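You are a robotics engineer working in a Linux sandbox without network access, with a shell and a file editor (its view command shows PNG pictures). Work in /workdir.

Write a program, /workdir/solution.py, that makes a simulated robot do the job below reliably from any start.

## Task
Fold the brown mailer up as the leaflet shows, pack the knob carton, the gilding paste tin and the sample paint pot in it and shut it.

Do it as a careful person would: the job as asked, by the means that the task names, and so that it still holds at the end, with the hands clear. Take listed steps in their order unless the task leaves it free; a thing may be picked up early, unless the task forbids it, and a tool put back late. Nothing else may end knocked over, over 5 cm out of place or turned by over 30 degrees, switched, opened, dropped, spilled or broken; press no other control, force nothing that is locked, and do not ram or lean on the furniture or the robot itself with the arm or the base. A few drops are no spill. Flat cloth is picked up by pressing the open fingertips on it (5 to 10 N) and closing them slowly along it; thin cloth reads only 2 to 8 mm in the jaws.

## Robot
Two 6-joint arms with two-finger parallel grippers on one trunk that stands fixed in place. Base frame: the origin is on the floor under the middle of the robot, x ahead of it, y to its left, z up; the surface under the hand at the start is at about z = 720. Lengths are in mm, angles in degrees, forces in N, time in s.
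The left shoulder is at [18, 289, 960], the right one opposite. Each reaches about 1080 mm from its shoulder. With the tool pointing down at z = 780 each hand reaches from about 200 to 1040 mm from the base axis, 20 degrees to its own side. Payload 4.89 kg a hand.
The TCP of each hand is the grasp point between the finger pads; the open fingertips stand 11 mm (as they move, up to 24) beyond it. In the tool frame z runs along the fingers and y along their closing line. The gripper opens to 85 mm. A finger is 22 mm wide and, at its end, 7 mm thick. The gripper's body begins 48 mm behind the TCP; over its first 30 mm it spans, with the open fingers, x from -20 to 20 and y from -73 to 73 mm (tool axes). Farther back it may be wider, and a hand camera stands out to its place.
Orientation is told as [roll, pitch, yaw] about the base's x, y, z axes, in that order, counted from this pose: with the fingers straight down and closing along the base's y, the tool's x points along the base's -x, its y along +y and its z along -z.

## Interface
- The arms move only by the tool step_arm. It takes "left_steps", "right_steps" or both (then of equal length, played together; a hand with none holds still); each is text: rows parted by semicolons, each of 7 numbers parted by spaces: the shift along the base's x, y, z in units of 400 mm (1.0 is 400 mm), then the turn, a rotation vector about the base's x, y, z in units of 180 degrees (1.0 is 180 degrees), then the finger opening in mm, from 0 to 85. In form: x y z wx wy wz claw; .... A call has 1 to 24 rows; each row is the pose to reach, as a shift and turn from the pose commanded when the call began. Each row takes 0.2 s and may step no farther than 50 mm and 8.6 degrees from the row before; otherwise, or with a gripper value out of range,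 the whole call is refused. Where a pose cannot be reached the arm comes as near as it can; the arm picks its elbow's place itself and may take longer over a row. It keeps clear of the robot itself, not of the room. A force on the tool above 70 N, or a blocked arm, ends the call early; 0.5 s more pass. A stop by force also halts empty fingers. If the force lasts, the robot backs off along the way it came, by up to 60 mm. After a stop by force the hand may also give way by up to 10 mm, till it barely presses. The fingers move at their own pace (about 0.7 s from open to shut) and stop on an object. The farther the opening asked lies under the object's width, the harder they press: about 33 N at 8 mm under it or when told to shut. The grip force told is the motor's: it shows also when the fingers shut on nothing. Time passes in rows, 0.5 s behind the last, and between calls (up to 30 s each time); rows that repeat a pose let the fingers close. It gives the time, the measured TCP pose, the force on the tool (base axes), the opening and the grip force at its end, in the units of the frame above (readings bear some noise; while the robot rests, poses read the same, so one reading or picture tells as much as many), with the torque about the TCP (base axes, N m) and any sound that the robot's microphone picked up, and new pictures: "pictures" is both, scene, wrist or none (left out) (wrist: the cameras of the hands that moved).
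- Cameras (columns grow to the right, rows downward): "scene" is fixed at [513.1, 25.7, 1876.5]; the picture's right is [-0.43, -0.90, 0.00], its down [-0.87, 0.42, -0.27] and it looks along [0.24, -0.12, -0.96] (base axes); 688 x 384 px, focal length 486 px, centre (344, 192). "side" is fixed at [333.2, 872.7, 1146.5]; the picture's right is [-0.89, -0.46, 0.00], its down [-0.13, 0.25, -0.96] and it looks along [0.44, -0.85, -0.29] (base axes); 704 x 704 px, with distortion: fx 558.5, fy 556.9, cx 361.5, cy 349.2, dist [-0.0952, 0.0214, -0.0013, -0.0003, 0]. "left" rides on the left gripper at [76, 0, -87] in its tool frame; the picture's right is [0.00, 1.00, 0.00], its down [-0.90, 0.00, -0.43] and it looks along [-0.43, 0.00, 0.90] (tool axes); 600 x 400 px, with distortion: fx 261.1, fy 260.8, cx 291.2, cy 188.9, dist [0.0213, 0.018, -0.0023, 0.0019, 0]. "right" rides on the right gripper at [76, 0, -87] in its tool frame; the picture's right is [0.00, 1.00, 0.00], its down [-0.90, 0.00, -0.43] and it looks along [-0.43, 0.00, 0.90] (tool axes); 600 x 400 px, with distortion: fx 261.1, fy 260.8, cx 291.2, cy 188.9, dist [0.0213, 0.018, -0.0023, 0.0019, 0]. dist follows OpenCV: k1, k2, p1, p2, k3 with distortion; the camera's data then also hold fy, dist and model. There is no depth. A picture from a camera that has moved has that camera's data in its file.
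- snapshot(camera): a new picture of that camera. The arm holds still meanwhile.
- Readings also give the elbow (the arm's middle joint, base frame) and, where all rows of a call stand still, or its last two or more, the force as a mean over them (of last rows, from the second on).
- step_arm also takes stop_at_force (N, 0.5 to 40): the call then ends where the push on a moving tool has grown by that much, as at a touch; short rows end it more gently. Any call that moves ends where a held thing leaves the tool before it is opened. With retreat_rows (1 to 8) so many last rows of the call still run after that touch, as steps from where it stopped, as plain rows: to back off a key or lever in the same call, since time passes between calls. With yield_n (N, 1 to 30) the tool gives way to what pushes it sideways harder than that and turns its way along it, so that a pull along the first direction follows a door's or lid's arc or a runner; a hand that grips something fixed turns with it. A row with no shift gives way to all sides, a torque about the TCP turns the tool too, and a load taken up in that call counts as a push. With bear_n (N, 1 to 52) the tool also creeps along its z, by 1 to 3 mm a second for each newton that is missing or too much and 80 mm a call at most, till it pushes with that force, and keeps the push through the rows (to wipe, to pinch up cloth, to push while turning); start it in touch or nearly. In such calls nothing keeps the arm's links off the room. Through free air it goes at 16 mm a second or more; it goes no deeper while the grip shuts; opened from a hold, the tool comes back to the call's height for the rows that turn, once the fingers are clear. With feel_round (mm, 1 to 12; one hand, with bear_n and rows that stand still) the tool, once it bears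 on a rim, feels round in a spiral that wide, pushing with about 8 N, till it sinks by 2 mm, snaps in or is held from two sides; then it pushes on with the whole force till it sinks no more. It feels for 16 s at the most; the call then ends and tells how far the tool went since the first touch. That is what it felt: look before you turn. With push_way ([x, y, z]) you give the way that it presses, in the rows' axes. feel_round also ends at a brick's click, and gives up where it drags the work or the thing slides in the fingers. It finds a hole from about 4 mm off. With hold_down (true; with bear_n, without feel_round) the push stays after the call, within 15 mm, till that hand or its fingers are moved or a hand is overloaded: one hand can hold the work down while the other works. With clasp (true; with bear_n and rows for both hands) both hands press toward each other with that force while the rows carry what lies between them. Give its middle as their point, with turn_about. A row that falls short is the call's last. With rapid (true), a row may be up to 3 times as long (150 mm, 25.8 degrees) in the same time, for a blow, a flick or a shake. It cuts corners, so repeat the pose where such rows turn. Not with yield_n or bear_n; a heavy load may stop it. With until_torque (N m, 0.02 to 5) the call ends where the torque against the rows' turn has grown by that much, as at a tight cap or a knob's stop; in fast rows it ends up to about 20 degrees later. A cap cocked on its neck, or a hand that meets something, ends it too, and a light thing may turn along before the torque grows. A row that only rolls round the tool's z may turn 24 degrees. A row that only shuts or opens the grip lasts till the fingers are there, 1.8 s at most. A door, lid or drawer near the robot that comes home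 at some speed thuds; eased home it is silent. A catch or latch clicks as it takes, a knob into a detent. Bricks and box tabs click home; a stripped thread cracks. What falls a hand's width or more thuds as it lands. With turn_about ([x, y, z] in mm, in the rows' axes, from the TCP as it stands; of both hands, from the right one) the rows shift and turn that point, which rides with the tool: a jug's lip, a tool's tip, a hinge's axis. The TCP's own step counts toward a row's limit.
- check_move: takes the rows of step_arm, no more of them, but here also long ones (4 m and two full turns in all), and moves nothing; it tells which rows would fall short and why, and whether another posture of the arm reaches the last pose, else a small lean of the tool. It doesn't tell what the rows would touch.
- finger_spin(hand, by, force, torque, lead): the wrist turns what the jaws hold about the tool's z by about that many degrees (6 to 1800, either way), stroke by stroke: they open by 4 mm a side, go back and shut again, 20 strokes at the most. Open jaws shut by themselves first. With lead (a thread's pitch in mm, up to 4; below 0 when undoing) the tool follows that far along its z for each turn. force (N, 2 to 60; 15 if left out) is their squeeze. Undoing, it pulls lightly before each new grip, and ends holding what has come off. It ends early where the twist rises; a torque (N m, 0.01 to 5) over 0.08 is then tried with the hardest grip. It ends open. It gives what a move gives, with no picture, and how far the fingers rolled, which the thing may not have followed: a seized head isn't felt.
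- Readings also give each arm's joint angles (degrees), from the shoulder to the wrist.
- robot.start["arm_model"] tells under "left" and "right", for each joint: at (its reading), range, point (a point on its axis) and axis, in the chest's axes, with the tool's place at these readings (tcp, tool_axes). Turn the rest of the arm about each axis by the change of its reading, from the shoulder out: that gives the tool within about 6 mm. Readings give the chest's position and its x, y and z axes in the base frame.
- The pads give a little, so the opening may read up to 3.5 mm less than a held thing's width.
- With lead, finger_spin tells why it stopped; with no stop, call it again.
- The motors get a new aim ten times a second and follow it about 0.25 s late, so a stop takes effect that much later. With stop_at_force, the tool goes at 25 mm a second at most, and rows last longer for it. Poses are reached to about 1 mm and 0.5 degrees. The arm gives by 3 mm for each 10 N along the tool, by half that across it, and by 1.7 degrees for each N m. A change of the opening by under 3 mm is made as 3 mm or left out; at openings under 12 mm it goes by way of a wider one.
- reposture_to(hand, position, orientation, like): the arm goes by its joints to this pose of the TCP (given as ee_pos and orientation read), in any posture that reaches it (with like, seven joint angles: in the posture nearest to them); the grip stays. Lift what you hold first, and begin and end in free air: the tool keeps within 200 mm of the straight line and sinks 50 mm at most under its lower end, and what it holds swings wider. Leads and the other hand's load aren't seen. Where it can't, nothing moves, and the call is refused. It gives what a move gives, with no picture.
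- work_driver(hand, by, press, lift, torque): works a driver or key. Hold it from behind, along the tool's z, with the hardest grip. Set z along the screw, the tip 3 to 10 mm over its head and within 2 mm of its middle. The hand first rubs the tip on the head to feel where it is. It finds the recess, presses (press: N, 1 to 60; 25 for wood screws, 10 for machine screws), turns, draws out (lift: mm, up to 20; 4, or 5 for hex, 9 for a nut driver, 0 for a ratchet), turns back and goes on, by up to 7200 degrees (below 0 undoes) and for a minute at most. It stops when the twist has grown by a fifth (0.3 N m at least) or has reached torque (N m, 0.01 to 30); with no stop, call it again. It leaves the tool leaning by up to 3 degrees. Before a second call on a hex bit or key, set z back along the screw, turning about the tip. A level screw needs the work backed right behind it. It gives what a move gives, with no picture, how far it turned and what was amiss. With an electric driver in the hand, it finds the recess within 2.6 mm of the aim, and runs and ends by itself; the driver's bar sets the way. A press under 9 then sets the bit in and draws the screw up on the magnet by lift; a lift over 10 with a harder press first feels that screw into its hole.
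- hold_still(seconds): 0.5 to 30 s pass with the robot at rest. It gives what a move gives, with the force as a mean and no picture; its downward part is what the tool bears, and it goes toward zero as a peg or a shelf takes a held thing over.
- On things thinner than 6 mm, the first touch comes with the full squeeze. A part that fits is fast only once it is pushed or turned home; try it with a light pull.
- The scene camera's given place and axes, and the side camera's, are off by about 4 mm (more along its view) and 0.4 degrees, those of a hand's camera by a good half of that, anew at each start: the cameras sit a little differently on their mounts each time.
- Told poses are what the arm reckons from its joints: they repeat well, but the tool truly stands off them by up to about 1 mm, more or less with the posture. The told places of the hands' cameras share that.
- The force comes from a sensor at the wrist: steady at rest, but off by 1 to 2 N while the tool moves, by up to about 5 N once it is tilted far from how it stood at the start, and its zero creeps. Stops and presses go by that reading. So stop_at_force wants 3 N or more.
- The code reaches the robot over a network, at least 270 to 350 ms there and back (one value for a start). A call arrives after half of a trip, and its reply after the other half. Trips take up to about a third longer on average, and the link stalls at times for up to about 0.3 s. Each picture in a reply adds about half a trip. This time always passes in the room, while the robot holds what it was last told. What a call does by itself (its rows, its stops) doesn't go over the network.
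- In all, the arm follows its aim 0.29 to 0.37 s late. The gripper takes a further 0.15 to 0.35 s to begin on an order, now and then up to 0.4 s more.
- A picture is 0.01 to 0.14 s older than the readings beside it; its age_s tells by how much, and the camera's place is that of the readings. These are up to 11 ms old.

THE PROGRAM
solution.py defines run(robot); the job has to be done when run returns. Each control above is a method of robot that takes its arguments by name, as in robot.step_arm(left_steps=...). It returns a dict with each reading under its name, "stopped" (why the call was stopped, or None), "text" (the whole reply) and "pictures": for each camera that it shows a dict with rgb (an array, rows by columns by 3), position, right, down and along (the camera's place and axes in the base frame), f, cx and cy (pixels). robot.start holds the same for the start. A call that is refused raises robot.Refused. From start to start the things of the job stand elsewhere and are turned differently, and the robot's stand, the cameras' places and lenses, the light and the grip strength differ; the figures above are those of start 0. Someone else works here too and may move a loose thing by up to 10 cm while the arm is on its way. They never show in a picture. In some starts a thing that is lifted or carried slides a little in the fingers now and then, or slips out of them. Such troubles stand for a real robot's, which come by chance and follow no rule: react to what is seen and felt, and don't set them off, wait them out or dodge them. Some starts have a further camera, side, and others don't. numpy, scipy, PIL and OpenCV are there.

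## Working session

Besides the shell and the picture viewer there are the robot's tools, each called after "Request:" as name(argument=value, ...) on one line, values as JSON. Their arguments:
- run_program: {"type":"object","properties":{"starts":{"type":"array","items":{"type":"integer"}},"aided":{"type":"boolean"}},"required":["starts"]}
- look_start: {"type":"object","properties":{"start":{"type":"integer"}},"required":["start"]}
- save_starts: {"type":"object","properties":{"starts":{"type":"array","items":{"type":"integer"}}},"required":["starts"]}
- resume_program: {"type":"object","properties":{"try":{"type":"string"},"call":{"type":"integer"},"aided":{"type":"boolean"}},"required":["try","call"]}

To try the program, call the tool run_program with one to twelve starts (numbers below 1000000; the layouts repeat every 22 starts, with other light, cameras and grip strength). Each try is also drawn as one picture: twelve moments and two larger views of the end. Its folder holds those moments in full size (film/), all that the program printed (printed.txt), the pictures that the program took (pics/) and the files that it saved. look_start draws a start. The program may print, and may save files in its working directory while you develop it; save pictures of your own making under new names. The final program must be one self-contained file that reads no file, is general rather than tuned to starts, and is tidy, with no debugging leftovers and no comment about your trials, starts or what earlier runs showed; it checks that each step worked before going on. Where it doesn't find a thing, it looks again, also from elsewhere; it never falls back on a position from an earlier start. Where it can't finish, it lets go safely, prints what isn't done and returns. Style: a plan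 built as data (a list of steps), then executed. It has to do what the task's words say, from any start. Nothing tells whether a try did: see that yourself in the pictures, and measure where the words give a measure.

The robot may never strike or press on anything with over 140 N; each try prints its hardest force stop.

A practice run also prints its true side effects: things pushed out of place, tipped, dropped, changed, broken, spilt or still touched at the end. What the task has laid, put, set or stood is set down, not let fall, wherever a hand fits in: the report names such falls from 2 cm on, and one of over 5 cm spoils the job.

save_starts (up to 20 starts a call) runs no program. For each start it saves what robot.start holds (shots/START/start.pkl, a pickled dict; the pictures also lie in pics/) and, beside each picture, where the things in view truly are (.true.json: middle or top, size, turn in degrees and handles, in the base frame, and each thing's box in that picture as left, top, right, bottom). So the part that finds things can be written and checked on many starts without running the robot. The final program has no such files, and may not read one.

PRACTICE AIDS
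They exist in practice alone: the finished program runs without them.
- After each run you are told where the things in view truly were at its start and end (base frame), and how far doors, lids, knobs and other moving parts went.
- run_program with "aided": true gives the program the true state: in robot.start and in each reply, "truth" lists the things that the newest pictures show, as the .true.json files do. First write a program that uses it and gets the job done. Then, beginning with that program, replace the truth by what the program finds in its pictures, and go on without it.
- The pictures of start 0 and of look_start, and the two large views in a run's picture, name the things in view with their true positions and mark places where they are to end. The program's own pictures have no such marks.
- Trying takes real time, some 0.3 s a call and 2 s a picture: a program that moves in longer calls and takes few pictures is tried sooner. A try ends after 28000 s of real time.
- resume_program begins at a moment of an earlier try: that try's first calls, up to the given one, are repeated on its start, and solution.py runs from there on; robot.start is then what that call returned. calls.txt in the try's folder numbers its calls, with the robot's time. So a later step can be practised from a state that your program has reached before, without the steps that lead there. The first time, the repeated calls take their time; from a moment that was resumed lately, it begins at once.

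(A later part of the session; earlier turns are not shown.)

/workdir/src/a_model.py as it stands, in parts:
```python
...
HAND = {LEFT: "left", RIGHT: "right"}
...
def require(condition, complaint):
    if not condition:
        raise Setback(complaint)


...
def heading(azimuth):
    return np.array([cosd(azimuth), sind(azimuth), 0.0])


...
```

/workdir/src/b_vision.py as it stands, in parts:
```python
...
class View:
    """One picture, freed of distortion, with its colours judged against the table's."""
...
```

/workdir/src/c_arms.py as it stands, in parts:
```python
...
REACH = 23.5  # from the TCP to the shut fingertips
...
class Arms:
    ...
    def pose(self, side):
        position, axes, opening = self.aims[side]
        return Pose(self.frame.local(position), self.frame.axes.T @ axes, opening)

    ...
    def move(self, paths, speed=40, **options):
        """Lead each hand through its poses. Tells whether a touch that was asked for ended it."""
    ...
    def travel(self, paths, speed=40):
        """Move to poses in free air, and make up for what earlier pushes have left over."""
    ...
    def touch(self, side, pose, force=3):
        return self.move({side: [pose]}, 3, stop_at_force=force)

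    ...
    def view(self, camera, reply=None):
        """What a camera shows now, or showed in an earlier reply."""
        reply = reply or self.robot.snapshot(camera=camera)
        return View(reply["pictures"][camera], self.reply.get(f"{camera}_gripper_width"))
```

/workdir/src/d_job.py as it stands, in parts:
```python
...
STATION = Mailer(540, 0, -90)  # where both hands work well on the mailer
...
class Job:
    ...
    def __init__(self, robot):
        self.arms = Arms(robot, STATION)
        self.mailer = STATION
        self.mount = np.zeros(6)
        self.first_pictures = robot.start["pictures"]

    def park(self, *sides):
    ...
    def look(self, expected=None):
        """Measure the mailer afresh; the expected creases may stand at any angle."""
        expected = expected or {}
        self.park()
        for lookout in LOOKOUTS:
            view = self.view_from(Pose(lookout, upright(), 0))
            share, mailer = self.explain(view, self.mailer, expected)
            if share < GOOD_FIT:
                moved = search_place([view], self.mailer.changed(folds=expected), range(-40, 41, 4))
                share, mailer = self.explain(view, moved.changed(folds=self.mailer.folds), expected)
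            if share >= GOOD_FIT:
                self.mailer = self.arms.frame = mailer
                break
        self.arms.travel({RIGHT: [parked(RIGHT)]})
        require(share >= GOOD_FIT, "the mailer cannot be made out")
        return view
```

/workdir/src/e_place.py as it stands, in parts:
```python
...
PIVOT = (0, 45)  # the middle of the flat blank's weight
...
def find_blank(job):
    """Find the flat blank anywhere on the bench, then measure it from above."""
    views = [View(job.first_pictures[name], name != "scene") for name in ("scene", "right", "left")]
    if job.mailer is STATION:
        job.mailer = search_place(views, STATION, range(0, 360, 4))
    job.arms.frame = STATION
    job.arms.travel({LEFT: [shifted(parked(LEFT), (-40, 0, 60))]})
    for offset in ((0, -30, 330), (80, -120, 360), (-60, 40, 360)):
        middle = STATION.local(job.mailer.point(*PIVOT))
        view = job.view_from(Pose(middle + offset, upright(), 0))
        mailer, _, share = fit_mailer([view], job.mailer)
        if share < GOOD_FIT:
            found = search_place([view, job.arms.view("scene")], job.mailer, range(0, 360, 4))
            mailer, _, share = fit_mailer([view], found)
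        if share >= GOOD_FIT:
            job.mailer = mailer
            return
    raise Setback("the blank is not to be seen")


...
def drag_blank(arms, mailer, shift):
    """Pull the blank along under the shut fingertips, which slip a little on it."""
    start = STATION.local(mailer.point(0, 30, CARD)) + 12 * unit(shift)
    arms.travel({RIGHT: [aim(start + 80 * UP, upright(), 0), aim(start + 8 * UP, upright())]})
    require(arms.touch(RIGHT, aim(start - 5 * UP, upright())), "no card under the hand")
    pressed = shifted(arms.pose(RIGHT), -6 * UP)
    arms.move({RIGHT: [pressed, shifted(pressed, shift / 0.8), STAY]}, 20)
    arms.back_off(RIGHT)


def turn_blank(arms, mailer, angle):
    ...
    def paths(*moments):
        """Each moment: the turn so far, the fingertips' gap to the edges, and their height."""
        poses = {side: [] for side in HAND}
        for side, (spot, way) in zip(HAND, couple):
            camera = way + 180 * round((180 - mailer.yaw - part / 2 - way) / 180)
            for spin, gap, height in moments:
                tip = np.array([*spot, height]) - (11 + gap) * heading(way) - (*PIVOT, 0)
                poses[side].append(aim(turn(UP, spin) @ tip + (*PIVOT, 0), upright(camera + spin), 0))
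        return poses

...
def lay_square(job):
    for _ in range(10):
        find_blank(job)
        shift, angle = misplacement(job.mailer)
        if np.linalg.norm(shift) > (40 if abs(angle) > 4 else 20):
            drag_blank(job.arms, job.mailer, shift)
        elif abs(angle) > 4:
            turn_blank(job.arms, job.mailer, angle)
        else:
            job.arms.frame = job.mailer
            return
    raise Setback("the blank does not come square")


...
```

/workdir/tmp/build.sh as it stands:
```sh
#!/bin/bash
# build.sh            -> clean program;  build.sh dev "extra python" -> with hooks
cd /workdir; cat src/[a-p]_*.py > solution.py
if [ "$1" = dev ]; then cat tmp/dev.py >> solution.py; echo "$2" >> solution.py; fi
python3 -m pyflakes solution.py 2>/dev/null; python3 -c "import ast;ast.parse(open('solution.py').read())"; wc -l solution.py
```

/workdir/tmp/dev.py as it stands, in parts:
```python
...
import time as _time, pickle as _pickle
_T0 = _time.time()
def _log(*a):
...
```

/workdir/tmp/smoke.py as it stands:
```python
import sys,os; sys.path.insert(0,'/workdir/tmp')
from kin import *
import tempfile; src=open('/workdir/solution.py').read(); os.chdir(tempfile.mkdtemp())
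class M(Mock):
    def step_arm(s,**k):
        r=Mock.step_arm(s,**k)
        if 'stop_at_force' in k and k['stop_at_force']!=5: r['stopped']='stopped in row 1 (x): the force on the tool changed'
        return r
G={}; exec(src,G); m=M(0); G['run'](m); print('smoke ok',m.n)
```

```bash
cd /workdir && python3 - <<'EOF'
import re
p='src/e_place.py'; s=open(p).read()
s=s.replace('''    views = [View(job.first_pictures[name], name != "scene") for name in ("scene", "right", "left")]
    if job.mailer is STATION:
        job.mailer''','''    if job.mailer is STATION:
        views = [job.arms.view(name, job.arms.robot.start) for name in ("scene", "right", "left")]
        job.mailer''')
s=s.replace("shift / 0.8","shift / 0.72")
s=s.replace('''                tip = np.array([*spot, height]) - (11 + gap) * heading(way) - (*PIVOT, 0)
''','''                tip = (*spot, levels[side] + height) - (11 + gap) * heading(way) - (*PIVOT, 0)
''')
s=s.replace('''    arms.frame = mailer
    arms.travel(paths((0, 14, 90), (0, 14, 12)))
    require(not arms.move(paths((0, 14, 2)), 3, stop_at_force=5), "something is in the way")
    spins = np.linspace(0, part, int(abs(part) / 4) + 2)
    arms.move(paths((0, 12, 0.3), *[(spin, 1, 0.3) for spin in spins], (part, 1, 0.3)), 14)
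''','''    arms.frame, levels = mailer, dict.fromkeys(HAND, 0)
    arms.travel(paths((0, 14, 90), (0, 14, 8)))
    for side, (low,) in paths((0, 14, -5)).items():
        require(arms.touch(side, low), "no table under the hand")
        levels[side] = arms.pose(side).position[2] - REACH
        require(levels[side] < 6, "something is in the way")
    spins = np.linspace(0, part, int(abs(part) / 4) + 2)
    arms.move(paths((0, 14, 0.6), (0, 0, 0.6)), 4)
    arms.move(paths(*[(spin, 0, 0.6) for spin in spins], (part, 0, 0.6)), 14)
''')
s=s.replace("(40 if abs(angle) > 4 else 20)","(40 if abs(angle) > 4 else 25)")
open(p,'w').write(s)
p='src/d_job.py'; s=open(p).read()
s=s.replace('''        self.first_pictures = robot.start["pictures"]
''','')
open(p,'w').write(s)
EOF
tmp/build.sh dev "" && timeout 500 python3 tmp/smoke.py 2>&1 | tail -8 | cut -c1-200
```

```text
1081 solution.py
!!! call 240 {'right low': 711}
!!! call 244 {'right low': 717}
!!! call 245 {'right low': 711}
!!! call 246 {'right low': 711}
  setback: the blank does not come square
Giving up (4 tries did not do it). Not done: lay the blank square; measure the blank; fold the front wall up; start the back wall's crease; fold the back wall up; fold the right ears in; fold the left
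sim 620 real 14 calls 290
smoke ok 250
```

Request:
run_program(starts=[0,3,7,14], aided=true)

```text
start 0: the program ran to its end; ended at 445 s after 175 calls; force stops 0; side effects: none; picture: runs/052_start0/film.png
truly, at the start (base frame, mm): brown mailer middle [739.0, -103.0, 721.0], turned -107.0 degrees; knob carton middle [803.0, -414.0, 743.0], turned 97.0 degrees; brown mailer inside top [743.0, -104.0, 723.0], turned -107.0 degrees; gilding paste tin middle [719.0, -425.0, 739.0], turned 97.0 degrees; sample paint pot middle [635.0, -436.0, 745.0], turned 97.0 degrees; brown mailer left front ear middle [693.0, 32.0, 721.0], turned to -0.0 degrees (shut 90.0, open 0.0); brown mailer left wall top middle [785.0, 45.0, 721.0], turned to 0.0 degrees (shut 90.0, open 0.0); brown mailer left inner wall middle [795.0, 75.0, 721.0], turned to 0.0 degrees (shut 90.0, open 0.0); brown mailer left outer wall middle [776.0, 14.0, 721.0], turned to -0.0 degrees (shut 90.0, open 0.0); brown mailer front wall middle [658.0, -78.0, 721.0], turned to 0.0 degrees (shut 90.0, open 0.0); brown mailer right inner wall middle [683.0, -281.0, 721.0], turned to 0.0 degrees (shut 90.0, open 0.0); brown mailer left back ear middle [854.0, -19.0, 721.0], turned to 0.0 degrees (shut 90.0, open 0.0); order board middle [719.0, -425.0, 724.0], turned 97.0 degrees; brown mailer right wall top middle [692.0, -251.0, 721.0], turned to 0.0 degrees (shut 90.0, open 0.0); brown mailer right front ear middle [624.0, -187.0, 721.0], turned to -0.0 degrees (shut 90.0, open 0.0); brown mailer right outer wall middle [702.0, -220.0, 721.0], turned to -0.0 degrees (shut 90.0, open 0.0)
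truly, at the end (base frame, mm): brown mailer middle [560.0, -2.0, 721.0], turned -89.0 degrees; knob carton middle [803.0, -414.0, 743.0], turned 97.0 degrees; brown mailer inside top [564.0, -2.0, 723.0], turned -89.0 degrees; gilding paste tin middle [719.0, -425.0, 739.0], turned 97.0 degrees; sample paint pot middle [635.0, -436.0, 745.0], turned 97.0 degrees; brown mailer right inner wall middle [563.0, -161.0, 786.0], turned to 22.4 degrees (shut 90.0, open 0.0); brown mailer right wall top middle [563.0, -144.0, 759.0], turned to 1.3 degrees (shut 90.0, open 0.0); brown mailer left inner wall middle [556.0, 183.0, 730.0], turned to 17.4 degrees (shut 90.0, open 0.0); brown mailer left lid wing middle [674.0, 104.0, 819.0], turned to 0.3 degrees (shut 90.0, open 0.0); brown mailer right lid wing middle [678.0, -103.0, 819.0], turned to 1.4 degrees (shut 90.0, open 0.0); brown mailer left wall top middle [557.0, 153.0, 722.0], turned to -0.4 degrees (shut 90.0, open 0.0); brown mailer left front ear middle [512.0, 89.0, 757.0], turned to 85.6 degrees (shut 90.0, open 0.0); brown mailer right front ear middle [516.0, -95.0, 757.0], turned to 85.8 degrees (shut 90.0, open 0.0); brown mailer right outer wall middle [562.0, -119.0, 739.0], turned to 37.3 degrees (shut 90.0, open 0.0); brown mailer left back ear middle [608.0, 92.0, 758.0], turned to 82.8 degrees (shut 90.0, open 0.0); brown mailer right back ear middle [612.0, -94.0, 758.0], turned to 83.6 degrees (shut 90.0, open 0.0)
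truly, parts that move: brown mailer left front ear turns from 90 (shut) to 0 (open) degrees: -0 at the start, -0 to 165.2 on the way, 85.6 at the end; brown mailer left wall top turns from 90 (shut) to 0 (open) degrees: 0 at the start, -0.4 to 14.2 on the way, -0.4 at the end; brown mailer left inner wall turns from 90 (shut) to 0 (open) degrees: 0 at the start, 0 to 41.9 on the way, 17.4 at the end; brown mailer left outer wall turns from 90 (shut) to 0 (open) degrees: -0 at the start, -0.1 to 11.2 on the way, 0.2 at the end; brown mailer front wall turns from 90 (shut) to 0 (open) degrees: 0 at the start, 0 to 131.6 on the way, 64.8 at the end; brown mailer right inner wall turns from 90 (shut) to 0 (open) degrees: 0 at the start, 0 to 47.9 on the way, 22.4 at the end; brown mailer left back ear turns from 90 (shut) to 0 (open) degrees: 0 at the start, -1.3 to 160.3 on the way, 82.8 at the end; brown mailer right wall top turns from 90 (shut) to 0 (open) degrees: 0 at the start, -0.2 to 10.6 on the way, 1.3 at the end
lay the blank square
measure the blank
fold the front wall up
start the back wall's crease
fold the back wall up
fold the right ears in
fold the left ears in
raise the right flap
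raise the left flap
  setback: the edge slipped off the fingers
  not folded far enough: left outer wall
raise the left flap
  setback: the edge slipped off the fingers
  not folded far enough: left outer wall
raise the left flap
  setback: the edge slipped off the fingers
  not folded far enough: left outer wall
raise the left flap
  setback: the edge slipped off the fingers
  not folded far enough: left outer wall
Giving up (4 tries did not do it). Not done: raise the left flap; roll the left wall in; roll the right wall in.
sim 444 real 837 calls 175

start 3: the program ran to its end; ended at 585 s after 222 calls; force stops 0; side effects: none; picture: runs/052_start3/film.png
truly, at the start (base frame, mm): brown mailer middle [692.0, -54.0, 721.0], turned -98.0 degrees; knob carton middle [873.0, -492.0, 743.0], turned 67.0 degrees; brown mailer inside top [696.0, -55.0, 723.0], turned -98.0 degrees; gilding paste tin middle [794.0, -460.0, 739.0], turned 67.0 degrees; sample paint pot middle [716.0, -427.0, 745.0], turned 67.0 degrees; brown mailer left front ear middle [624.0, 71.0, 721.0], turned to -0.0 degrees (shut 90.0, open 0.0); brown mailer front wall middle [607.0, -43.0, 721.0], turned to 0.0 degrees (shut 90.0, open 0.0); brown mailer left outer wall middle [708.0, 67.0, 721.0], turned to -0.0 degrees (shut 90.0, open 0.0); brown mailer left wall top middle [713.0, 99.0, 721.0], turned to 0.0 degrees (shut 90.0, open 0.0); brown mailer right front ear middle [593.0, -157.0, 721.0], turned to -0.0 degrees (shut 90.0, open 0.0); brown mailer left inner wall middle [717.0, 131.0, 721.0], turned to 0.0 degrees (shut 90.0, open 0.0); brown mailer right outer wall middle [675.0, -176.0, 721.0], turned to -0.0 degrees (shut 90.0, open 0.0); brown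 mailer left back ear middle [791.0, 48.0, 721.0], turned to 0.0 degrees (shut 90.0, open 0.0); brown mailer back wall middle [777.0, -66.0, 721.0], turned to -0.0 degrees (shut 90.0, open 0.0); brown mailer right inner wall middle [667.0, -239.0, 721.0], turned to 0.0 degrees (shut 90.0, open 0.0); brown mailer right wall top middle [671.0, -208.0, 721.0], turned to 0.0 degrees (shut 90.0, open 0.0)
truly, at the end (base frame, mm): brown mailer middle [559.0, 3.0, 721.0], turned -87.0 degrees; knob carton middle [873.0, -492.0, 743.0], turned 67.0 degrees; brown mailer inside top [563.0, 3.0, 723.0], turned -87.0 degrees; gilding paste tin middle [794.0, -460.0, 739.0], turned 67.0 degrees; sample paint pot middle [716.0, -427.0, 745.0], turned 67.0 degrees; brown mailer left inner wall middle [553.0, 129.0, 781.0], turned to 55.6 degrees (shut 90.0, open 0.0); brown mailer right inner wall middle [567.0, -178.0, 749.0], turned to 22.3 degrees (shut 90.0, open 0.0); brown mailer left wall top middle [552.0, 146.0, 755.0], turned to 41.2 degrees (shut 90.0, open 0.0); brown mailer left lid wing middle [661.0, 111.0, 824.0], turned to -1.4 degrees (shut 90.0, open 0.0); brown mailer right wall top middle [566.0, -151.0, 733.0], turned to 1.2 degrees (shut 90.0, open 0.0); brown mailer right lid wing middle [670.0, -96.0, 824.0], turned to -0.6 degrees (shut 90.0, open 0.0); brown mailer right front ear middle [520.0, -91.0, 756.0], turned to 85.2 degrees (shut 90.0, open 0.0); brown mailer left front ear middle [512.0, 93.0, 756.0], turned to 83.9 degrees (shut 90.0, open 0.0); brown mailer left outer wall middle [553.0, 121.0, 737.0], turned to 31.8 degrees (shut 90.0, open 0.0); brown mailer right outer wall middle [564.0, -119.0, 727.0], turned to 10.3 degrees (shut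 90.0, open 0.0); brown mailer left back ear middle [600.0, 97.0, 757.0], turned to 84.6 degrees (shut 90.0, open 0.0)
truly, parts that move: brown mailer left front ear turns from 90 (shut) to 0 (open) degrees: -0 at the start, -0 to 162.7 on the way, 83.9 at the end; brown mailer front wall turns from 90 (shut) to 0 (open) degrees: 0 at the start, 0 to 132.2 on the way, 70.1 at the end; brown mailer left outer wall turns from 90 (shut) to 0 (open) degrees: -0 at the start, -0.1 to 89.3 on the way, 31.8 at the end; brown mailer left wall top turns from 90 (shut) to 0 (open) degrees: 0 at the start, -0.1 to 73.1 on the way, 41.2 at the end; brown mailer right front ear turns from 90 (shut) to 0 (open) degrees: -0 at the start, -0 to 165.1 on the way, 85.2 at the end; brown mailer left inner wall turns from 90 (shut) to 0 (open) degrees: 0 at the start, 0 to 99.5 on the way, 55.6 at the end; brown mailer right outer wall turns from 90 (shut) to 0 (open) degrees: -0 at the start, -0 to 76.4 on the way, 10.3 at the end; brown mailer left back ear turns from 90 (shut) to 0 (open) degrees: 0 at the start, -1.3 to 163.3 on the way, 84.6 at the end
lay the blank square
measure the blank
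fold the front wall up
  setback: the edge slipped off the fingers
  not folded far enough: front wall
fold the front wall up
  setback: the edge slipped off the fingers
  not folded far enough: front wall
fold the front wall up
start the back wall's crease
fold the back wall up
fold the right ears in
fold the left ears in
raise the right flap
raise the left flap
roll the left wall in
  setback: a hand was stopped: stopped in row 4 (left hand): the held thing left the tool; the commanded pose is now the measured one
  not folded far enough: left outer wall, left wall top, left inner wall, front wall, back wall
roll the left wall in
  not folded far enough: left outer wall, front wall, back wall
roll the left wall in
  setback: a hand was stopped: stopped in row 15 (right hand): the held thing left the tool; the commanded pose is now the measured one
  not folded far enough: left outer wall, left inner wall, front wall, back wall
roll the left wall in
  setback: a hand was stopped: stopped in row 15 (right hand): the held thing left the tool; the commanded pose is now the measured one
  not folded far enough: left outer wall, left wall top, left inner wall, front wall, back wall
Giving up (4 tries did not do it). Not done: roll the left wall in; roll the right wall in.
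sim 585 real 1172 calls 222

start 7: the program ran to its end; ended at 440 s after 181 calls; force stops 0; side effects: none; picture: runs/052_start7/film.png
truly, at the start (base frame, mm): brown mailer middle [750.0, -121.0, 721.0], turned -68.0 degrees; knob carton middle [755.0, -556.0, 743.0], turned 19.0 degrees; brown mailer inside top [754.0, -120.0, 723.0], turned -68.0 degrees; gilding paste tin middle [728.0, -476.0, 739.0], turned 19.0 degrees; sample paint pot middle [700.0, -396.0, 745.0], turned 19.0 degrees; order board middle [728.0, -476.0, 724.0], turned 19.0 degrees; brown mailer left front ear middle [629.0, -46.0, 721.0], turned to -0.0 degrees (shut 90.0, open 0.0); brown mailer left inner wall middle [680.0, 52.0, 721.0], turned to 0.0 degrees (shut 90.0, open 0.0); brown mailer left wall top middle [692.0, 22.0, 721.0], turned to 0.0 degrees (shut 90.0, open 0.0); brown mailer left outer wall middle [704.0, -8.0, 721.0], turned to -0.0 degrees (shut 90.0, open 0.0); brown mailer right front ear middle [715.0, -259.0, 721.0], turned to -0.0 degrees (shut 90.0, open 0.0); brown mailer left back ear middle [785.0, 17.0, 721.0], turned to 0.0 degrees (shut 90.0, open 0.0); brown mailer front wall middle [671.0, -153.0, 721.0], turned to 0.0 degrees (shut 90.0, open 0.0); brown mailer right inner wall middle [820.0, -294.0, 721.0], turned to 0.0 degrees (shut 90.0, open 0.0); brown mailer right wall top middle [808.0, -265.0, 721.0], turned to 0.0 degrees (shut 90.0, open 0.0); brown mailer back wall middle [829.0, -89.0, 721.0], turned to -0.0 degrees (shut 90.0, open 0.0)
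truly, at the end (base frame, mm): brown mailer middle [541.0, 7.0, 721.0], turned -89.0 degrees; knob carton middle [755.0, -556.0, 743.0], turned 19.0 degrees; brown mailer inside top [545.0, 7.0, 723.0], turned -89.0 degrees; gilding paste tin middle [728.0, -476.0, 739.0], turned 19.0 degrees; sample paint pot middle [700.0, -396.0, 745.0], turned 19.0 degrees; brown mailer right inner wall middle [545.0, -152.0, 785.0], turned to 21.9 degrees (shut 90.0, open 0.0); brown mailer right wall top middle [544.0, -135.0, 758.0], turned to 1.4 degrees (shut 90.0, open 0.0); brown mailer left inner wall middle [537.0, 192.0, 730.0], turned to 18.0 degrees (shut 90.0, open 0.0); brown mailer left lid wing middle [657.0, 113.0, 818.0], turned to 0.3 degrees (shut 90.0, open 0.0); brown mailer left wall top middle [538.0, 162.0, 722.0], turned to -0.4 degrees (shut 90.0, open 0.0); brown mailer left front ear middle [494.0, 98.0, 757.0], turned to 85.4 degrees (shut 90.0, open 0.0); brown mailer right lid wing middle [661.0, -93.0, 818.0], turned to 1.4 degrees (shut 90.0, open 0.0); brown mailer right front ear middle [498.0, -86.0, 757.0], turned to 84.3 degrees (shut 90.0, open 0.0); brown mailer right outer wall middle [544.0, -109.0, 739.0], turned to 36.7 degrees (shut 90.0, open 0.0); brown mailer left back ear middle [590.0, 101.0, 758.0], turned to 84.1 degrees (shut 90.0, open 0.0); brown mailer left outer wall middle [539.0, 130.0, 722.0], turned to 0.2 degrees (shut 90.0, open 0.0)
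truly, parts that move: brown mailer left front ear turns from 90 (shut) to 0 (open) degrees: -0 at the start, -0 to 164.1 on the way, 85.4 at the end; brown mailer left inner wall turns from 90 (shut) to 0 (open) degrees: 0 at the start, 0 to 43.5 on the way, 18 at the end; brown mailer left wall top turns from 90 (shut) to 0 (open) degrees: 0 at the start, -0.4 to 14.4 on the way, -0.4 at the end; brown mailer left outer wall turns from 90 (shut) to 0 (open) degrees: -0 at the start, -0.1 to 10.8 on the way, 0.2 at the end; brown mailer right front ear turns from 90 (shut) to 0 (open) degrees: -0 at the start, -0 to 163.8 on the way, 84.3 at the end; brown mailer left back ear turns from 90 (shut) to 0 (open) degrees: 0 at the start, -1.4 to 162.8 on the way, 84.1 at the end; brown mailer front wall turns from 90 (shut) to 0 (open) degrees: 0 at the start, 0 to 132.9 on the way, 65.7 at the end; brown mailer right inner wall turns from 90 (shut) to 0 (open) degrees: 0 at the start, 0 to 47.7 on the way, 21.9 at the end
lay the blank square
measure the blank
fold the front wall up
start the back wall's crease
fold the back wall up
fold the right ears in
fold the left ears in
raise the right flap
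raise the left flap
  setback: the edge slipped off the fingers
  not folded far enough: left outer wall
raise the left flap
  setback: the edge slipped off the fingers
  not folded far enough: left outer wall
raise the left flap
  setback: the edge slipped off the fingers
  not folded far enough: left outer wall
raise the left flap
  setback: the edge slipped off the fingers
  not folded far enough: left outer wall
Giving up (4 tries did not do it). Not done: raise the left flap; roll the left wall in; roll the right wall in.
sim 440 real 793 calls 181

start 14: the program ran to its end; ended at 421 s after 173 calls; force stops 0; side effects: none; picture: runs/052_start14/film.png
truly, at the start (base frame, mm): brown mailer middle [703.0, -149.0, 721.0], turned -75.0 degrees; knob carton middle [825.0, -472.0, 743.0], turned 92.0 degrees; brown mailer inside top [707.0, -148.0, 723.0], turned -75.0 degrees; gilding paste tin middle [740.0, -474.0, 739.0], turned 92.0 degrees; sample paint pot middle [655.0, -476.0, 745.0], turned 92.0 degrees; order board middle [740.0, -474.0, 724.0], turned 92.0 degrees; brown mailer right inner wall middle [751.0, -329.0, 721.0], turned to 0.0 degrees (shut 90.0, open 0.0); brown mailer right front ear middle [651.0, -282.0, 721.0], turned to -0.0 degrees (shut 90.0, open 0.0); brown mailer left inner wall middle [655.0, 31.0, 721.0], turned to 0.0 degrees (shut 90.0, open 0.0); brown mailer left front ear middle [592.0, -60.0, 721.0], turned to -0.0 degrees (shut 90.0, open 0.0); brown mailer left wall top middle [663.0, 1.0, 721.0], turned to 0.0 degrees (shut 90.0, open 0.0); brown mailer right wall top middle [743.0, -299.0, 721.0], turned to 0.0 degrees (shut 90.0, open 0.0); brown mailer left outer wall middle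 [672.0, -31.0, 721.0], turned to -0.0 degrees (shut 90.0, open 0.0); brown mailer right outer wall middle [735.0, -267.0, 721.0], turned to -0.0 degrees (shut 90.0, open 0.0); brown mailer left back ear middle [755.0, -16.0, 721.0], turned to 0.0 degrees (shut 90.0, open 0.0); brown mailer front wall middle [621.0, -171.0, 721.0], turned to 0.0 degrees (shut 90.0, open 0.0)
truly, at the end (base frame, mm): brown mailer middle [552.0, -3.0, 721.0], turned -88.0 degrees; knob carton middle [825.0, -472.0, 743.0], turned 92.0 degrees; brown mailer inside top [556.0, -2.0, 723.0], turned -88.0 degrees; gilding paste tin middle [740.0, -474.0, 739.0], turned 92.0 degrees; sample paint pot middle [655.0, -476.0, 745.0], turned 92.0 degrees; brown mailer right inner wall middle [557.0, -161.0, 786.0], turned to 21.5 degrees (shut 90.0, open 0.0); brown mailer right wall top middle [557.0, -145.0, 759.0], turned to 1.4 degrees (shut 90.0, open 0.0); brown mailer left inner wall middle [546.0, 183.0, 730.0], turned to 17.6 degrees (shut 90.0, open 0.0); brown mailer left lid wing middle [664.0, 104.0, 819.0], turned to 0.2 degrees (shut 90.0, open 0.0); brown mailer right lid wing middle [671.0, -102.0, 819.0], turned to 1.4 degrees (shut 90.0, open 0.0); brown mailer left wall top middle [547.0, 152.0, 722.0], turned to -0.4 degrees (shut 90.0, open 0.0); brown mailer left front ear middle [503.0, 88.0, 757.0], turned to 84.8 degrees (shut 90.0, open 0.0); brown mailer right front ear middle [510.0, -96.0, 757.0], turned to 85.0 degrees (shut 90.0, open 0.0); brown mailer right outer wall middle [556.0, -119.0, 739.0], turned to 37.5 degrees (shut 90.0, open 0.0); brown mailer left back ear middle [599.0, 91.0, 758.0], turned to 84.3 degrees (shut 90.0, open 0.0); brown mailer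 left outer wall middle [548.0, 120.0, 722.0], turned to 0.2 degrees (shut 90.0, open 0.0)
truly, parts that move: brown mailer right inner wall turns from 90 (shut) to 0 (open) degrees: 0 at the start, 0 to 46.5 on the way, 21.5 at the end; brown mailer right front ear turns from 90 (shut) to 0 (open) degrees: -0 at the start, -0 to 164.3 on the way, 85 at the end; brown mailer left inner wall turns from 90 (shut) to 0 (open) degrees: 0 at the start, 0 to 42.1 on the way, 17.6 at the end; brown mailer left front ear turns from 90 (shut) to 0 (open) degrees: -0 at the start, -0 to 163.8 on the way, 84.8 at the end; brown mailer left wall top turns from 90 (shut) to 0 (open) degrees: 0 at the start, -0.5 to 14.1 on the way, -0.4 at the end; brown mailer right wall top turns from 90 (shut) to 0 (open) degrees: 0 at the start, -0.4 to 10.6 on the way, 1.4 at the end; brown mailer left outer wall turns from 90 (shut) to 0 (open) degrees: -0 at the start, -0.1 to 11 on the way, 0.2 at the end; brown mailer right outer wall turns from 90 (shut) to 0 (open) degrees: -0 at the start, -0 to 79.6 on the way, 37.5 at the end
lay the blank square
measure the blank
fold the front wall up
start the back wall's crease
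fold the back wall up
fold the right ears in
fold the left ears in
raise the right flap
raise the left flap
  setback: the edge slipped off the fingers
  not folded far enough: left outer wall
raise the left flap
  setback: the edge slipped off the fingers
  not folded far enough: left outer wall
raise the left flap
  setback: the edge slipped off the fingers
  not folded far enough: left outer wall
raise the left flap
  setback: the edge slipped off the fingers
  not folded far enough: left outer wall
Giving up (4 tries did not do it). Not done: raise the left flap; roll the left wall in; roll the right wall in.
sim 421 real 844 calls 173
```

```bash
cd /workdir; ls runs | tail -5; grep -n "STEP\|LOOK\|TRUE" runs/052_start0/log.txt | cut -c1-200; echo; sed -n '/STEP raise the right/,$p' runs/052_start0/log.txt | cut -c1-170 | head -48
```

```text
051_start20
052_start0
052_start14
052_start3
052_start7
1:STEP lay the blank square after call 0
6:   LOOK find c3 [ 737.1 -104.1] -107.5 share 0.92 
7:   TRUE err [ 1.6 -1.5] -0.04 
16:   LOOK find c11 [563.4   5.2] -107.3 share 0.98 
17:   TRUE err [ 1.6 -0.2] -0.11 
28:   LOOK find c21 [559.6  -6.5] -89.9 share 0.92 
29:   TRUE err [ 0.9 -1.8] -0.28 
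30:STEP measure the blank after call 21
38:   LOOK calib c27 [560.   -5.5] -89.9 share 0.94 
39:   TRUE err [-0.1 -1.4] -0.28 
41:STEP fold the front wall up after call 27
61:   LOOK look c45 [557.9  -3.5] -89.9 share 0.89 fw=73
62:   TRUE err [ 0.3 -1.9] 0.13 fw=70
63:STEP start the back wall's crease after call 45
79:   LOOK look c59 [558.9  -2.7] -89.8 share 0.87 fw=72 bw=25
80:   TRUE err [-0.3 -0.7] 0.02 fw=70 bw=25
81:STEP fold the back wall up after call 59
94:   LOOK look c70 [560.4  -1.4] -89.0 share 0.86 fw=73 bw=66
95:   TRUE err [-0.7 -1.3] -0.06 fw=70 bw=65
96:STEP fold the right ears in after call 70
112:   LOOK look c84 [560.8  -1.7] -88.9 share 0.92 fw=66 bw=60 rfe=87 rbe=86
113:   TRUE err [-0.4 -0.9] 0.1 fw=64 rfe=86
114:STEP fold the left ears in after call 84
130:   LOOK look c98 [560.7  -1.9] -88.9 share 0.91 fw=66 bw=59 lfe=95 lbe=85 rfe=88 rbe=86
131:   TRUE err [-0.2 -1. ] 0.08 fw=65 lfe=86 lbe=83 rfe=86
132:STEP raise the right flap after call 98
150:   LOOK look c114 [560.4  -1.9] -88.9 share 0.90 fw=66 bw=59 lfe=94 lbe=86 rfe=90 rbe=86 row=36 rwt=12 riw=13
151:   TRUE err [-0.4 -1.5] -0.16 fw=65 lfe=86 lbe=83 rfe=86
152:STEP raise the left flap after call 114
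169:   LOOK look c128 [559.7  -2.5] -88.8 share 0.90 fw=67 bw=59 lfe=95 lbe=85 lwt=3 liw=13 rfe=91 rbe=87 row=35 rwt=13 riw=13
170:   TRUE err [ 0.1 -1.1] -0.12 fw=65 lfe=86 lbe=83 liw=17 rfe=86
189:   LOOK look c143 [559.2  -2.4] -88.8 share 0.89 fw=67 bw=59 lfe=95 lbe=85 lwt=4 liw=14 rfe=92 rbe=87 row=35 rwt=13 riw=14
190:   TRUE err [ 0.2 -1.1] 0.36 fw=65 lfe=86 lbe=83 liw=17 rfe=86
209:   LOOK look c158 [559.5  -2. ] -88.9 share 0.91 fw=66 bw=59 lfe=95 lbe=85 lwt=4 liw=14 rfe=92 rbe=87 row=35 rwt=13 riw=14
210:   TRUE err [ 0.  -0.7] -0.14 fw=65 lfe=86 lbe=83 liw=17 rfe=86
229:   LOOK look c173 [558.8  -1.8] -88.9 share 0.91 fw=66 bw=59 lfe=95 lbe=85 lwt=6 liw=11 rfe=93 rbe=87 row=35 rwt=13 riw=14
230:   TRUE err [-0.2 -1.4] -0.15 fw=65 lfe=86 lbe=83 liw=17 rfe=86

STEP raise the right flap after call 98
## raise the right flap
99 t250/429 l [-21.8  -0.2  34.5] F[0. 0. 0.] w0.0/26  | [0.1 1.1] 0.1 fw=65 bw=58 lfe=86 lbe=83 rfe=86 rbe=84
100 t252/432 l [-22.    0.3  26.7] F[ 0. -0.  1.] w0.0/27  5 (left hand): the force on the tool changed by as much as was asked; the c | [0.1 1.1] 0.1 fw=65 bw=58 lfe=86 
101 t254/436 l [-21.7   0.2  26.1] F[-8.  2. 35.] w0.0/23  | [0.1 1.1] 0.1 fw=65 bw=58 lfe=86 lbe=83 rfe=86 rbe=84
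102 t258/444 r [ 2.327e+02 -2.000e-01  3.080e+01] F[ 0. -2. -0.] w0.0/26  | [0.3 1.1] 0.1 fw=65 bw=58 lfe=86 lbe=83 rfe=86 rbe=84
103 t259/448 r [232.9  -1.   24.1] F[-0. -1. -0.] w0.0/26  4 (right hand): the force on the tool changed by as much as was asked; the  | [0.3 1.1] 0.1 fw=65 bw=58 lfe=86 
104 t262/455 r [2.256e+02 1.000e-01 2.410e+01] F[14. -4.  0.] w0.0/23  | [0.3 1.1] 0.1 fw=65 bw=58 lfe=86 lbe=83 rfe=86 rbe=84
105 t267/470 r [201.    0.3  71.7] F[ 7. -4.  7.] w0.0/23  | [0.3 1.1] 0.1 fw=65 bw=58 lfe=86 lbe=83 rfe=86 rbe=84 rwt=9 riw=48
106 t270/476 r [209.8   1.   85.2] F[-1. -1. -1.] w0.0/27  | [0.3 1.1] 0.1 fw=65 bw=58 lfe=86 lbe=83 rfe=86 rbe=84 riw=20
107 t272/481 r [244.9   0.3  28.6] F[-2. -1. -1.] w0.0/27  | [0.3 1.1] 0.1 fw=65 bw=58 lfe=86 lbe=83 rfe=86 rbe=84 riw=20
108 t276/493 r [105.3   0.3 104.7] F[-1. -2. -2.] w0.0/23  | [0.3 1.1] 0.1 fw=65 bw=58 lfe=86 lbe=83 rfe=86 rbe=84 row=79 rwt=11 riw=42
109 t279/500 r [237.9   0.4 152.6] F[-1. -1. -2.] w0.0/27  | [0.5 1.1] 0.2 fw=65 bw=58 lfe=86 lbe=83 rfe=86 rbe=84 row=38 riw=22
110 t281/505 l [-30.1  -0.5 126.9] F[ 1.  0. -1.] w0.0/26  | [0.4 1. ] 0.2 fw=65 bw=58 lfe=86 lbe=83 rfe=86 rbe=84 riw=22
111 t286/511 l [-260.5  -40.4  170. ] F[ 1.  1. -0.] w0.0/27 r [259.5 -39.6 169.6] F[-0. -0. -0.] w0.0/26  | [0.5 1.3] 0.1 lfe=86 lbe=83 rfe=86 rbe=84 row=38 riw=22
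112 t288/515 r [ -0.8 -20.1 249.3] F[ 0. -1. -1.] w0.0/26  | [0.5 1.1] 0.2 fw=65 lfe=86 lbe=83 rfe=86
113 snapshot right
114 t292/521 r [261.  -39.2 170.3] F[-1. -2. -1.] w0.0/27  | [0.4 1.6] 0.1 lfe=86 lbe=83 rfe=86 rbe=84 row=38 riw=22
   LOOK look c114 [560.4  -1.9] -88.9 share 0.90 fw=66 bw=59 lfe=94 lbe=86 rfe=90 rbe=86 row=36 rwt=12 riw=13
   TRUE err [-0.4 -1.5] -0.16 fw=65 lfe=86 lbe=83 rfe=86
STEP raise the left flap after call 114
## raise the left flap
115 t294/526 r [22.1 -0.3 34.7] F[-1. -1.  0.] w0.0/27  | [0.5 1.4] 0.2 fw=65 bw=58 lfe=86 lbe=83 rfe=86 rbe=84 row=38 riw=22
116 t297/529 r [21.7  0.4 26.9] F[ 0. -2.  1.] w0.0/26  5 (right hand): the force on the tool changed by as much as was asked; the  | [0.5 1.4] 0.2 fw=65 bw=58 lfe=86 lbe
117 t298/533 r [21.8  0.2 26. ] F[ 4.  2. 34.] w0.0/23  | [0.5 1.4] 0.2 fw=65 bw=58 lfe=86 lbe=83 rfe=86 rbe=84 row=38 riw=22
118 t302/542 l [-233.1   -0.7   31.3] F[ 1. -0.  0.] w0.0/27  | [0.3 1.2] -0.2 fw=65 bw=58 lfe=86 lbe=83 rfe=86 rbe=84 row=38
119 t304/546 l [-2.334e+02 -2.000e-01  2.430e+01] F[0. 1. 0.] w0.0/27  4 (left hand): the force on the tool changed by as much as was asked; the c | [0.3 1.2] -0.2 fw=65 
120 t306/552 l [-2.252e+02  1.000e-01  2.390e+01] F[-10.  -1.   0.] w0.0/24  | [0.3 1.2] -0.2 fw=65 bw=58 lfe=86 lbe=83 rfe=86 rbe=84 row=38
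121 t311/569 l [-200.7   -0.3   69.2] F[-3.  1.  1.] w0.0/23  | [0.3 1.2] -0.2 fw=65 bw=58 lfe=86 lbe=83 lwt=14 liw=42 rfe=86 rbe=84 row=38
122 t314/575 l [-210.4    0.6   85.1] F[ 1.  0. -0.] w0.0/26  | [0.3 1. ] -0.2 fw=65 bw=58 lfe=86 lbe=83 liw=17 rfe=86 rbe=84 row=38
##   setback: the edge slipped off the fingers
123 t316/580 l [-2.124e+02 -1.000e-01  1.552e+02] F[ 0. -0. -0.] w0.0/26  | [0.3 1. ] -0.2 fw=65 bw=58 lfe=86 lbe=83 rfe=86 rbe=84 row=38 riw=22
124 t318/584 r [27.4 -0.6 96.2] F[ 0. -1. -1.] w0.0/26  | [0.5 0.3] 0.4 fw=65 bw=58 lfe=86 lbe=83 rfe=86 rbe=84 row=37 riw=22
125 t323/590 l [-259.5  -39.5  169.5] F[ 0. -0.  0.] w0.0/26 r [259.8 -40.4 170.5] F[ 0.  0. -0.] w0.0/27  | [0.4 0.6] 0.1 lfe=86 lbe=83 liw=17 rfe=86 rbe=84 row=37 riw=2
126 t325/594 r [ -0.3 -21.7 250.6] F[-0. -1. -0.] w0.0/26  | [0.4 0.5] 0.2 fw=65 lfe=86 lbe=83 liw=17 rfe=86
127 snapshot right
128 t329/600 r [260.8 -39.4 169.8] F[-1. -0. -0.] w0.0/27  | [-0.1  1.3] 0.1 lfe=86 lbe=83 liw=17 rfe=86 rbe=84 row=37 riw=22
   LOOK look c128 [559.7  -2.5] -88.8 share 0.90 fw=67 bw=59 lfe=95 lbe=85 lwt=3 liw=13 rfe=91 rbe=87 row=35 rwt=13 riw=13
   TRUE err [ 0.1 -1.1] -0.12 fw=65 lfe=86 lbe=83 liw=17 rfe=86
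##   not folded far enough: left outer wall
## raise the left flap
129 t332/605 r [21.   0.2 34.8] F[-0. -1. -0.] w0.0/26  | [-0.   1.1] 0.1 fw=65 bw=58 lfe=86 lbe=83 rfe=86 rbe=84 row=37 riw=22
130 t334/608 r [22.3  0.2 26.4] F[-1. -2.  0.] w0.0/27  5 (right hand): the force on the tool changed by as much as was asked; the  | [-0.   1.1] 0.1 fw=65 bw=58 lfe=86 l
131 t335/612 r [22.2 -0.1 25.9] F[ 7.  0. 35.] w0.0/23  | [-0.   1.1] 0.1 fw=65 bw=58 lfe=86 lbe=83 rfe=86 rbe=84 row=37 riw=22
132 t340/622 l [-233.7    0.    30.8] F[0. 0. 0.] w0.0/26  | [-0.2  1.1] 0.0 fw=65 bw=58 lfe=86 lbe=83 liw=17 rfe=86 rbe=84 row=37
133 t342/626 l [-233.2   -0.3   23.9] F[ 0. -0.  0.] w0.0/27  4 (left hand): the force on the tool changed by as much as was asked; the c | [-0.2  1.1] 0.0 fw=65 bw=58 lf
134 t344/631 l [-2.232e+02  1.000e-01  2.400e+01] F[-7. -1.  2.] w0.0/23  | [-0.2  1.1] 0.0 fw=65 bw=58 lfe=86 lbe=83 liw=17 rfe=86 rbe=84 row=37
135 t346/636 l [-222.9    0.5   25.2] F[-11.  -0.   3.] w0.0/23  | [-0.2  1.1] 0.0 fw=65 bw=58 lfe=86 lbe=83 liw=18 rfe=86 rbe=84 row=37
```

```bash
cd /workdir && sed -i 's/^_T0 = _time.time()/_T0 = _time.time(); np.set_printoptions(suppress=True)/' tmp/dev.py; sed -n '/STEP fold the front/,/STEP start the back/p' runs/052_start3/log.txt | cut -c1-150 | grep -v "snapshot\|-260\|259\.\|260\." ; sed -n 136,190p tmp/prim.py
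```

```text
STEP fold the front wall up after call 26
## fold the front wall up
27 t56/82 l [-11.   33.6  36.1] F[0. 0. 1.] w0.0/35  | [-0.7 -0.5] 0.0 
28 t58/85 l [-11.   33.3  27. ] F[-0.  1.  2.] w0.0/35  6 (left hand): the force on the tool changed by as much as was asked; the c | [-0.7 -0.5] 0.0 
29 t60/88 l [-11.6  32.6  25. ] F[ 3.  9. 31.] w0.0/34  | [-0.7 -0.5] 0.0 
30 t63/95 r [  24.7 -134.8   30.9] F[1. 0. 0.] w0.0/36  | [-0.7 -0.9] 0.3 
31 t65/98 r [  24.5 -133.5   24.4] F[ 0. -0. -0.] w0.0/36  4 (right hand): the force on the tool changed by as much as was asked; the  | [-0.7 -1.1] 0
32 t67/104 r [  25.  -126.1   24.7] F[  2. -16.   3.] w0.0/35  | [-0.9 -1.1] 0.2 
33 t72/114 r [  24.9 -106.3   61.3] F[ 1. -0. -0.] w0.0/36  | [-1.1 -1.1] 0.2 
34 t74/116 r [  25.6 -120.9   76.9] F[ 1.  0. -0.] w0.0/36  | [-1.1 -1.1] 0.2 
##   setback: the edge slipped off the fingers
35 t76/119 l [-45.7  41.4  83.1] F[ 0.  1. -0.] w0.0/34  | [-3.1 -1.9] -0.3 
36 t78/121 r [  25.5 -122.8  146.4] F[-1.  0. -1.] w0.0/35  | [-3.2 -2. ] -0.4 
38 t83/128 r [ -0.9 -20.6 250.3] F[ 0.  0. -1.] w0.0/36  | [-3.1 -1.9] -0.3 
   LOOK look c40 [5.621e+02 3.000e-01] -90.0 share 0.94 
   TRUE err [1.3 0.7] 0.36 
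##   not folded far enough: front wall
## fold the front wall up
41 t90/135 l [-11.   33.8  36.2] F[0. 1. 1.] w0.0/34  | [-1.3 -0.7] -0.4 
42 t91/138 l [-11.2  33.5  26.7] F[ 0. -0.  3.] w0.0/35  6 (left hand): the force on the tool changed by as much as was asked; the c | [-1.3 -0.7] -0.
43 t93/141 l [-11.6  33.   24.9] F[ 1.  6. 31.] w0.0/34  | [-1.3 -0.7] -0.4 
44 t96/146 r [  24.2 -134.4   31.2] F[ 0. -0.  0.] w0.0/36  | [-1.3 -0.9] -0.1 
45 t98/149 r [  25.2 -133.8   24.5] F[ 0. -0.  0.] w0.0/35  4 (right hand): the force on the tool changed by as much as was asked; the  | [-1.5 -0.9] 
46 t100/154 r [  24.8 -125.9   24.5] F[  1. -15.   3.] w0.0/35  | [-1.5 -0.9] -0.0 
47 t104/163 r [  24.6 -106.7   61.5] F[ 0.  0. -0.] w0.0/35  | [-1.5 -0.9] -0.0 
48 t106/166 r [  24.8 -120.8   77. ] F[ 0. -0. -1.] w0.0/35  | [-1.5 -0.9] -0.0 
##   setback: the edge slipped off the fingers
49 t108/169 l [-45.8  41.1  82.4] F[ 1.  1. -0.] w0.0/34  | [-2.9 -1.7] -0.2 
50 t110/171 r [  25.3 -122.3  146.5] F[-0.  0. -1.] w0.0/36  | [-2.9 -1.6] -0.2 
52 t116/178 r [ -0.3 -19.9 250.4] F[0. 0. 0.] w0.0/36  | [-2.9 -1.7] -0.2 
   LOOK look c54 [561.    1.7] -90.0 share 0.94 
   TRUE err [1.5 0.6] 0.17 
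##   not folded far enough: front wall
## fold the front wall up
55 t122/185 l [-11.1  34.1  36.3] F[-0.  0.  0.] w0.0/34  | [-1.5 -0.6] -0.2 
56 t124/188 l [-11.1  33.5  26.9] F[1. 0. 2.] w0.0/34  6 (left hand): the force on the tool changed by as much as was asked; the c | [-1.5 -0.6] -0.2 
57 t126/191 l [-11.3  32.9  25. ] F[ 4. 10. 31.] w0.0/34  | [-1.5 -0.6] -0.2 
58 t128/196 r [  25.  -133.7   31.3] F[ 0. -1.  1.] w0.0/36  | [-1.5 -0.6] -0.2 
59 t130/199 r [  25.1 -133.5   24.6] F[ 1. -0.  0.] w0.0/36  4 (right hand): the force on the tool changed by as much as was asked; the  | [-1.5 -0.8]
60 t132/205 r [  24.6 -126.2   24.6] F[  2. -15.   4.] w0.0/35  | [-1.5 -0.8] 0.0 
61 t134/209 r [  24.7 -126.1   24.6] F[  1. -18.   4.] w0.0/35  | [-1.5 -0.8] 0.0 
62 t138/220 r [  25.  -110.9   63.5] F[  1. -18.   9.] w0.0/35  | [-1.5 -0.8] 0.0 fw=43
63 t140/223 r [  25.4 -119.5   76.9] F[ 1. -0. -0.] w0.0/36  | [-1.5 -0.8] 0.0 fw=17
64 t146/236 r [ 25.2 -50.6  47.1] F[-1. -4.  1.] w0.0/35  | [-1.5 -0.8] 0.0 fw=132
65 t147/238 r [ 25.2 -50.4  47.1] F[-1. -4.  1.] w0.0/35  | [-1.5 -0.8] 0.0 fw=132
66 t151/245 r [  39.7 -109.9  132.9] F[ 1. -0. -1.] w0.0/35  | [-1.5 -0.8] 0.0 fw=71
68 t156/254 l [-45.2  41.9  82.7] F[-0.  1. -1.] w0.0/34  | [-3.2 -1.7] 0.2 fw=71
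70 t163/262 r [  0.4 -19.9 249.8] F[ 1. -0.  0.] w0.0/36  | [-3.3 -1.8] 0.0 fw=71
   LOOK look c72 [559.5   3.6] -90.2 share 0.88 fw=73
   TRUE err [1.4 0.3] -0.17 fw=71
STEP start the back wall's crease after call 72

def reach(g): return np.interp(g,[0,15,30,45,60,70,85],[23.5,23.8,23.1,21.4,18.6,16.1,11])
def straddle(B,s,rows,lv=15):
    """rows: (u and height of the inner fingertip's pad edge, opening, outward lean)"""
    out=[]
    for u,z,g,t in rows:
        R=rot((1,0,0),lv)@tilted(0,s*t,-90)
        out.append(at(B,(s*u,0,z),R,(0,s*g/2*(-1 if R[0,1]>0 else 1),reach(g)),g))
    return out
def ear_hold_pose(B,s,w,pre,lean,up=0):
    r=61.5-pre; a=w-50; v=56.5-r*sind(a); z=1.5+r*cosd(a)+up
    g=min(85,2*(56.5-61.5*sind(a)-7)); R=tilted(-90,lean,0 if s>0 else 180)
    dv=-np.tan(np.radians(lean))*0; sh=v*sind(lean)/max(np.tan(np.radians(a)),0.3)
    return at(B,(s*95,sh,z),R,(0,0,reach(g)),g)
HAND={1:'right',-1:'left'}
def sweep_ears(b,B,s):
    h=HAND[s]
    for f,pts in((1,BACK_EAR),(-1,FRONT_EAR)):
        P=ear_path(B,s,f,pts)
        b.go(**{h:P[:2]},free=True); b.go(**{h:P[2:8]},v=14); print(b.F(h),end=''); angs_(b); b.go(**{h:P[8:]},v=25,free=True)
        if f>0: b.go(**{h:[at(B,(s*128,-60,100),tilted(0,0,-90))]})
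    angs_(b)
def raise_flap(b,B,s):
    h=HAND[s]; az=0 if s>0 else 180
    pry(b,B,h,(s*154.6,0),az,58.9,az,range(5,51,5),P=14)
    p0=(s*93.3,0); k=dict(lean=((10,50),(0,40)),d=20)
    b.go(**{h:[edge_pose(B,p0,az,120,0,0,az,8,3)]+swing(B,p0,az,118,az,[3,8,15,25],**k)+swing(B,p0,az,112,az,[40,55,70,85,98,98],**k)},v=14); print(b.F(h),end=''); angs_(b)
    b.go(**{h:swing(B,p0,az,112,az,[80,65,50],**k)+[at(B,(s*230,0,130),tilted(az,20,az))]},v=25,free=True); angs_(b)

def ear_hold(b,B,s,n=20,pre=7):
    h=HAND[s]; p=ear_hold_pose(B,s,55,pre,0)
    b.go(**{h:[(p[0]+[0,0,70],p[1],85),(p[0]+[0,0,14],)]},free=True); F0=b.F(h)
    b.go(**{h:[ear_hold_pose(B,s,w,pre,np.interp(w,[72,88],[0,10])) for w in (55,55,58,62,66,70,74,78,82,86,90,92,92) for _ in range(2)]},v=4); print('ears',np.round((b.F(h)-F0)@B.R,1),b.last[h+'_gripper_width'],end=''); angs_(b)
    b.push=dict(getattr(b,'push',{}),**{h:-UP})
    if n: b.go(**{h:[(None,)]*3},bear_n=n,hold_down=True); print('bear',np.round((b.F(h)-F0)@B.R,1),end=''); angs_(b)
NAME={1:'right',-1:'left'}
def trace(b,B,s,rows,F0,lv=15):
    h=HAND[s]; n=NAME[s]
    for p in straddle(B,s,rows,lv):
        b.go(**{h:[p,p]},v=8); print(np.round(B.inv(b.meas(h)[0])[::2]),np.round((b.F(h)-F0)@B.R),b.last[h+'_gripper_width'],b.last.get('sound') or '',*['%.0f'%(now(b,k) or 0) for k in(n+' outer wall',n+' wall top',n+' inner wall','front wall','back wall')])
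def swing_flap(b,B,s):
    h=HAND[s]; az=0 if s>0 else 180
    p0=(s*93.3,0); k=dict(lean=((0,50),(18,40)),d=20)
    b.go(**{h:[edge_pose(B,p0,az,120,0,18,az,14,60),edge_pose(B,p0,az,120,0,18,az,14,8)]},free=True)
    b.go(**{h:swing(B,p0,az,120,az,[3,12,18,25],**k)+swing(B,p0,az,112,az,[40,55,70,85,98,98],**k)},v=14); angs_(b)
    b.go(**{h:swing(B,p0,az,112,az,[80,65,50],**k)+[at(B,(s*230,0,130),tilted(az,20,az))]},v=25,free=True)
def tipp(B,u,v,z,t,lv,g=0): return at(B,(u,v,z),rot((1,0,0),lv)@tilted(0,t,-90),g=g)
def shear(B,s,t,lv=15):
    R=rot((1,0,0),lv)@tilted(0,-s*t,-90); g=9+36*sind(t)
    return at(B,(s*94.8,-36*sind(lv),22+36*cosd(lv)-t/8),R,(0,s*(1 if R[0,1]>0 else -1)*g/2,23.5-36),0)
def pinch_hold(b,B,s,n=25):
    h=HAND[s]
    b.go(**{h:[tipp(B,s*90,0,90,0,15,36),tipp(B,s*90,0,24,0,15,36)]},free=True)
    b.go(**{h:[(None,None,0)]}); print('pinch',b.last[h+'_gripper_width'],b.F(h))
    b.go(**{h:[(None,)]*3},bear_n=n,hold_down=True,push_way=[0,0,-1]); print('bear',b.F(h),b.last[h+'_ee_pos'])
```

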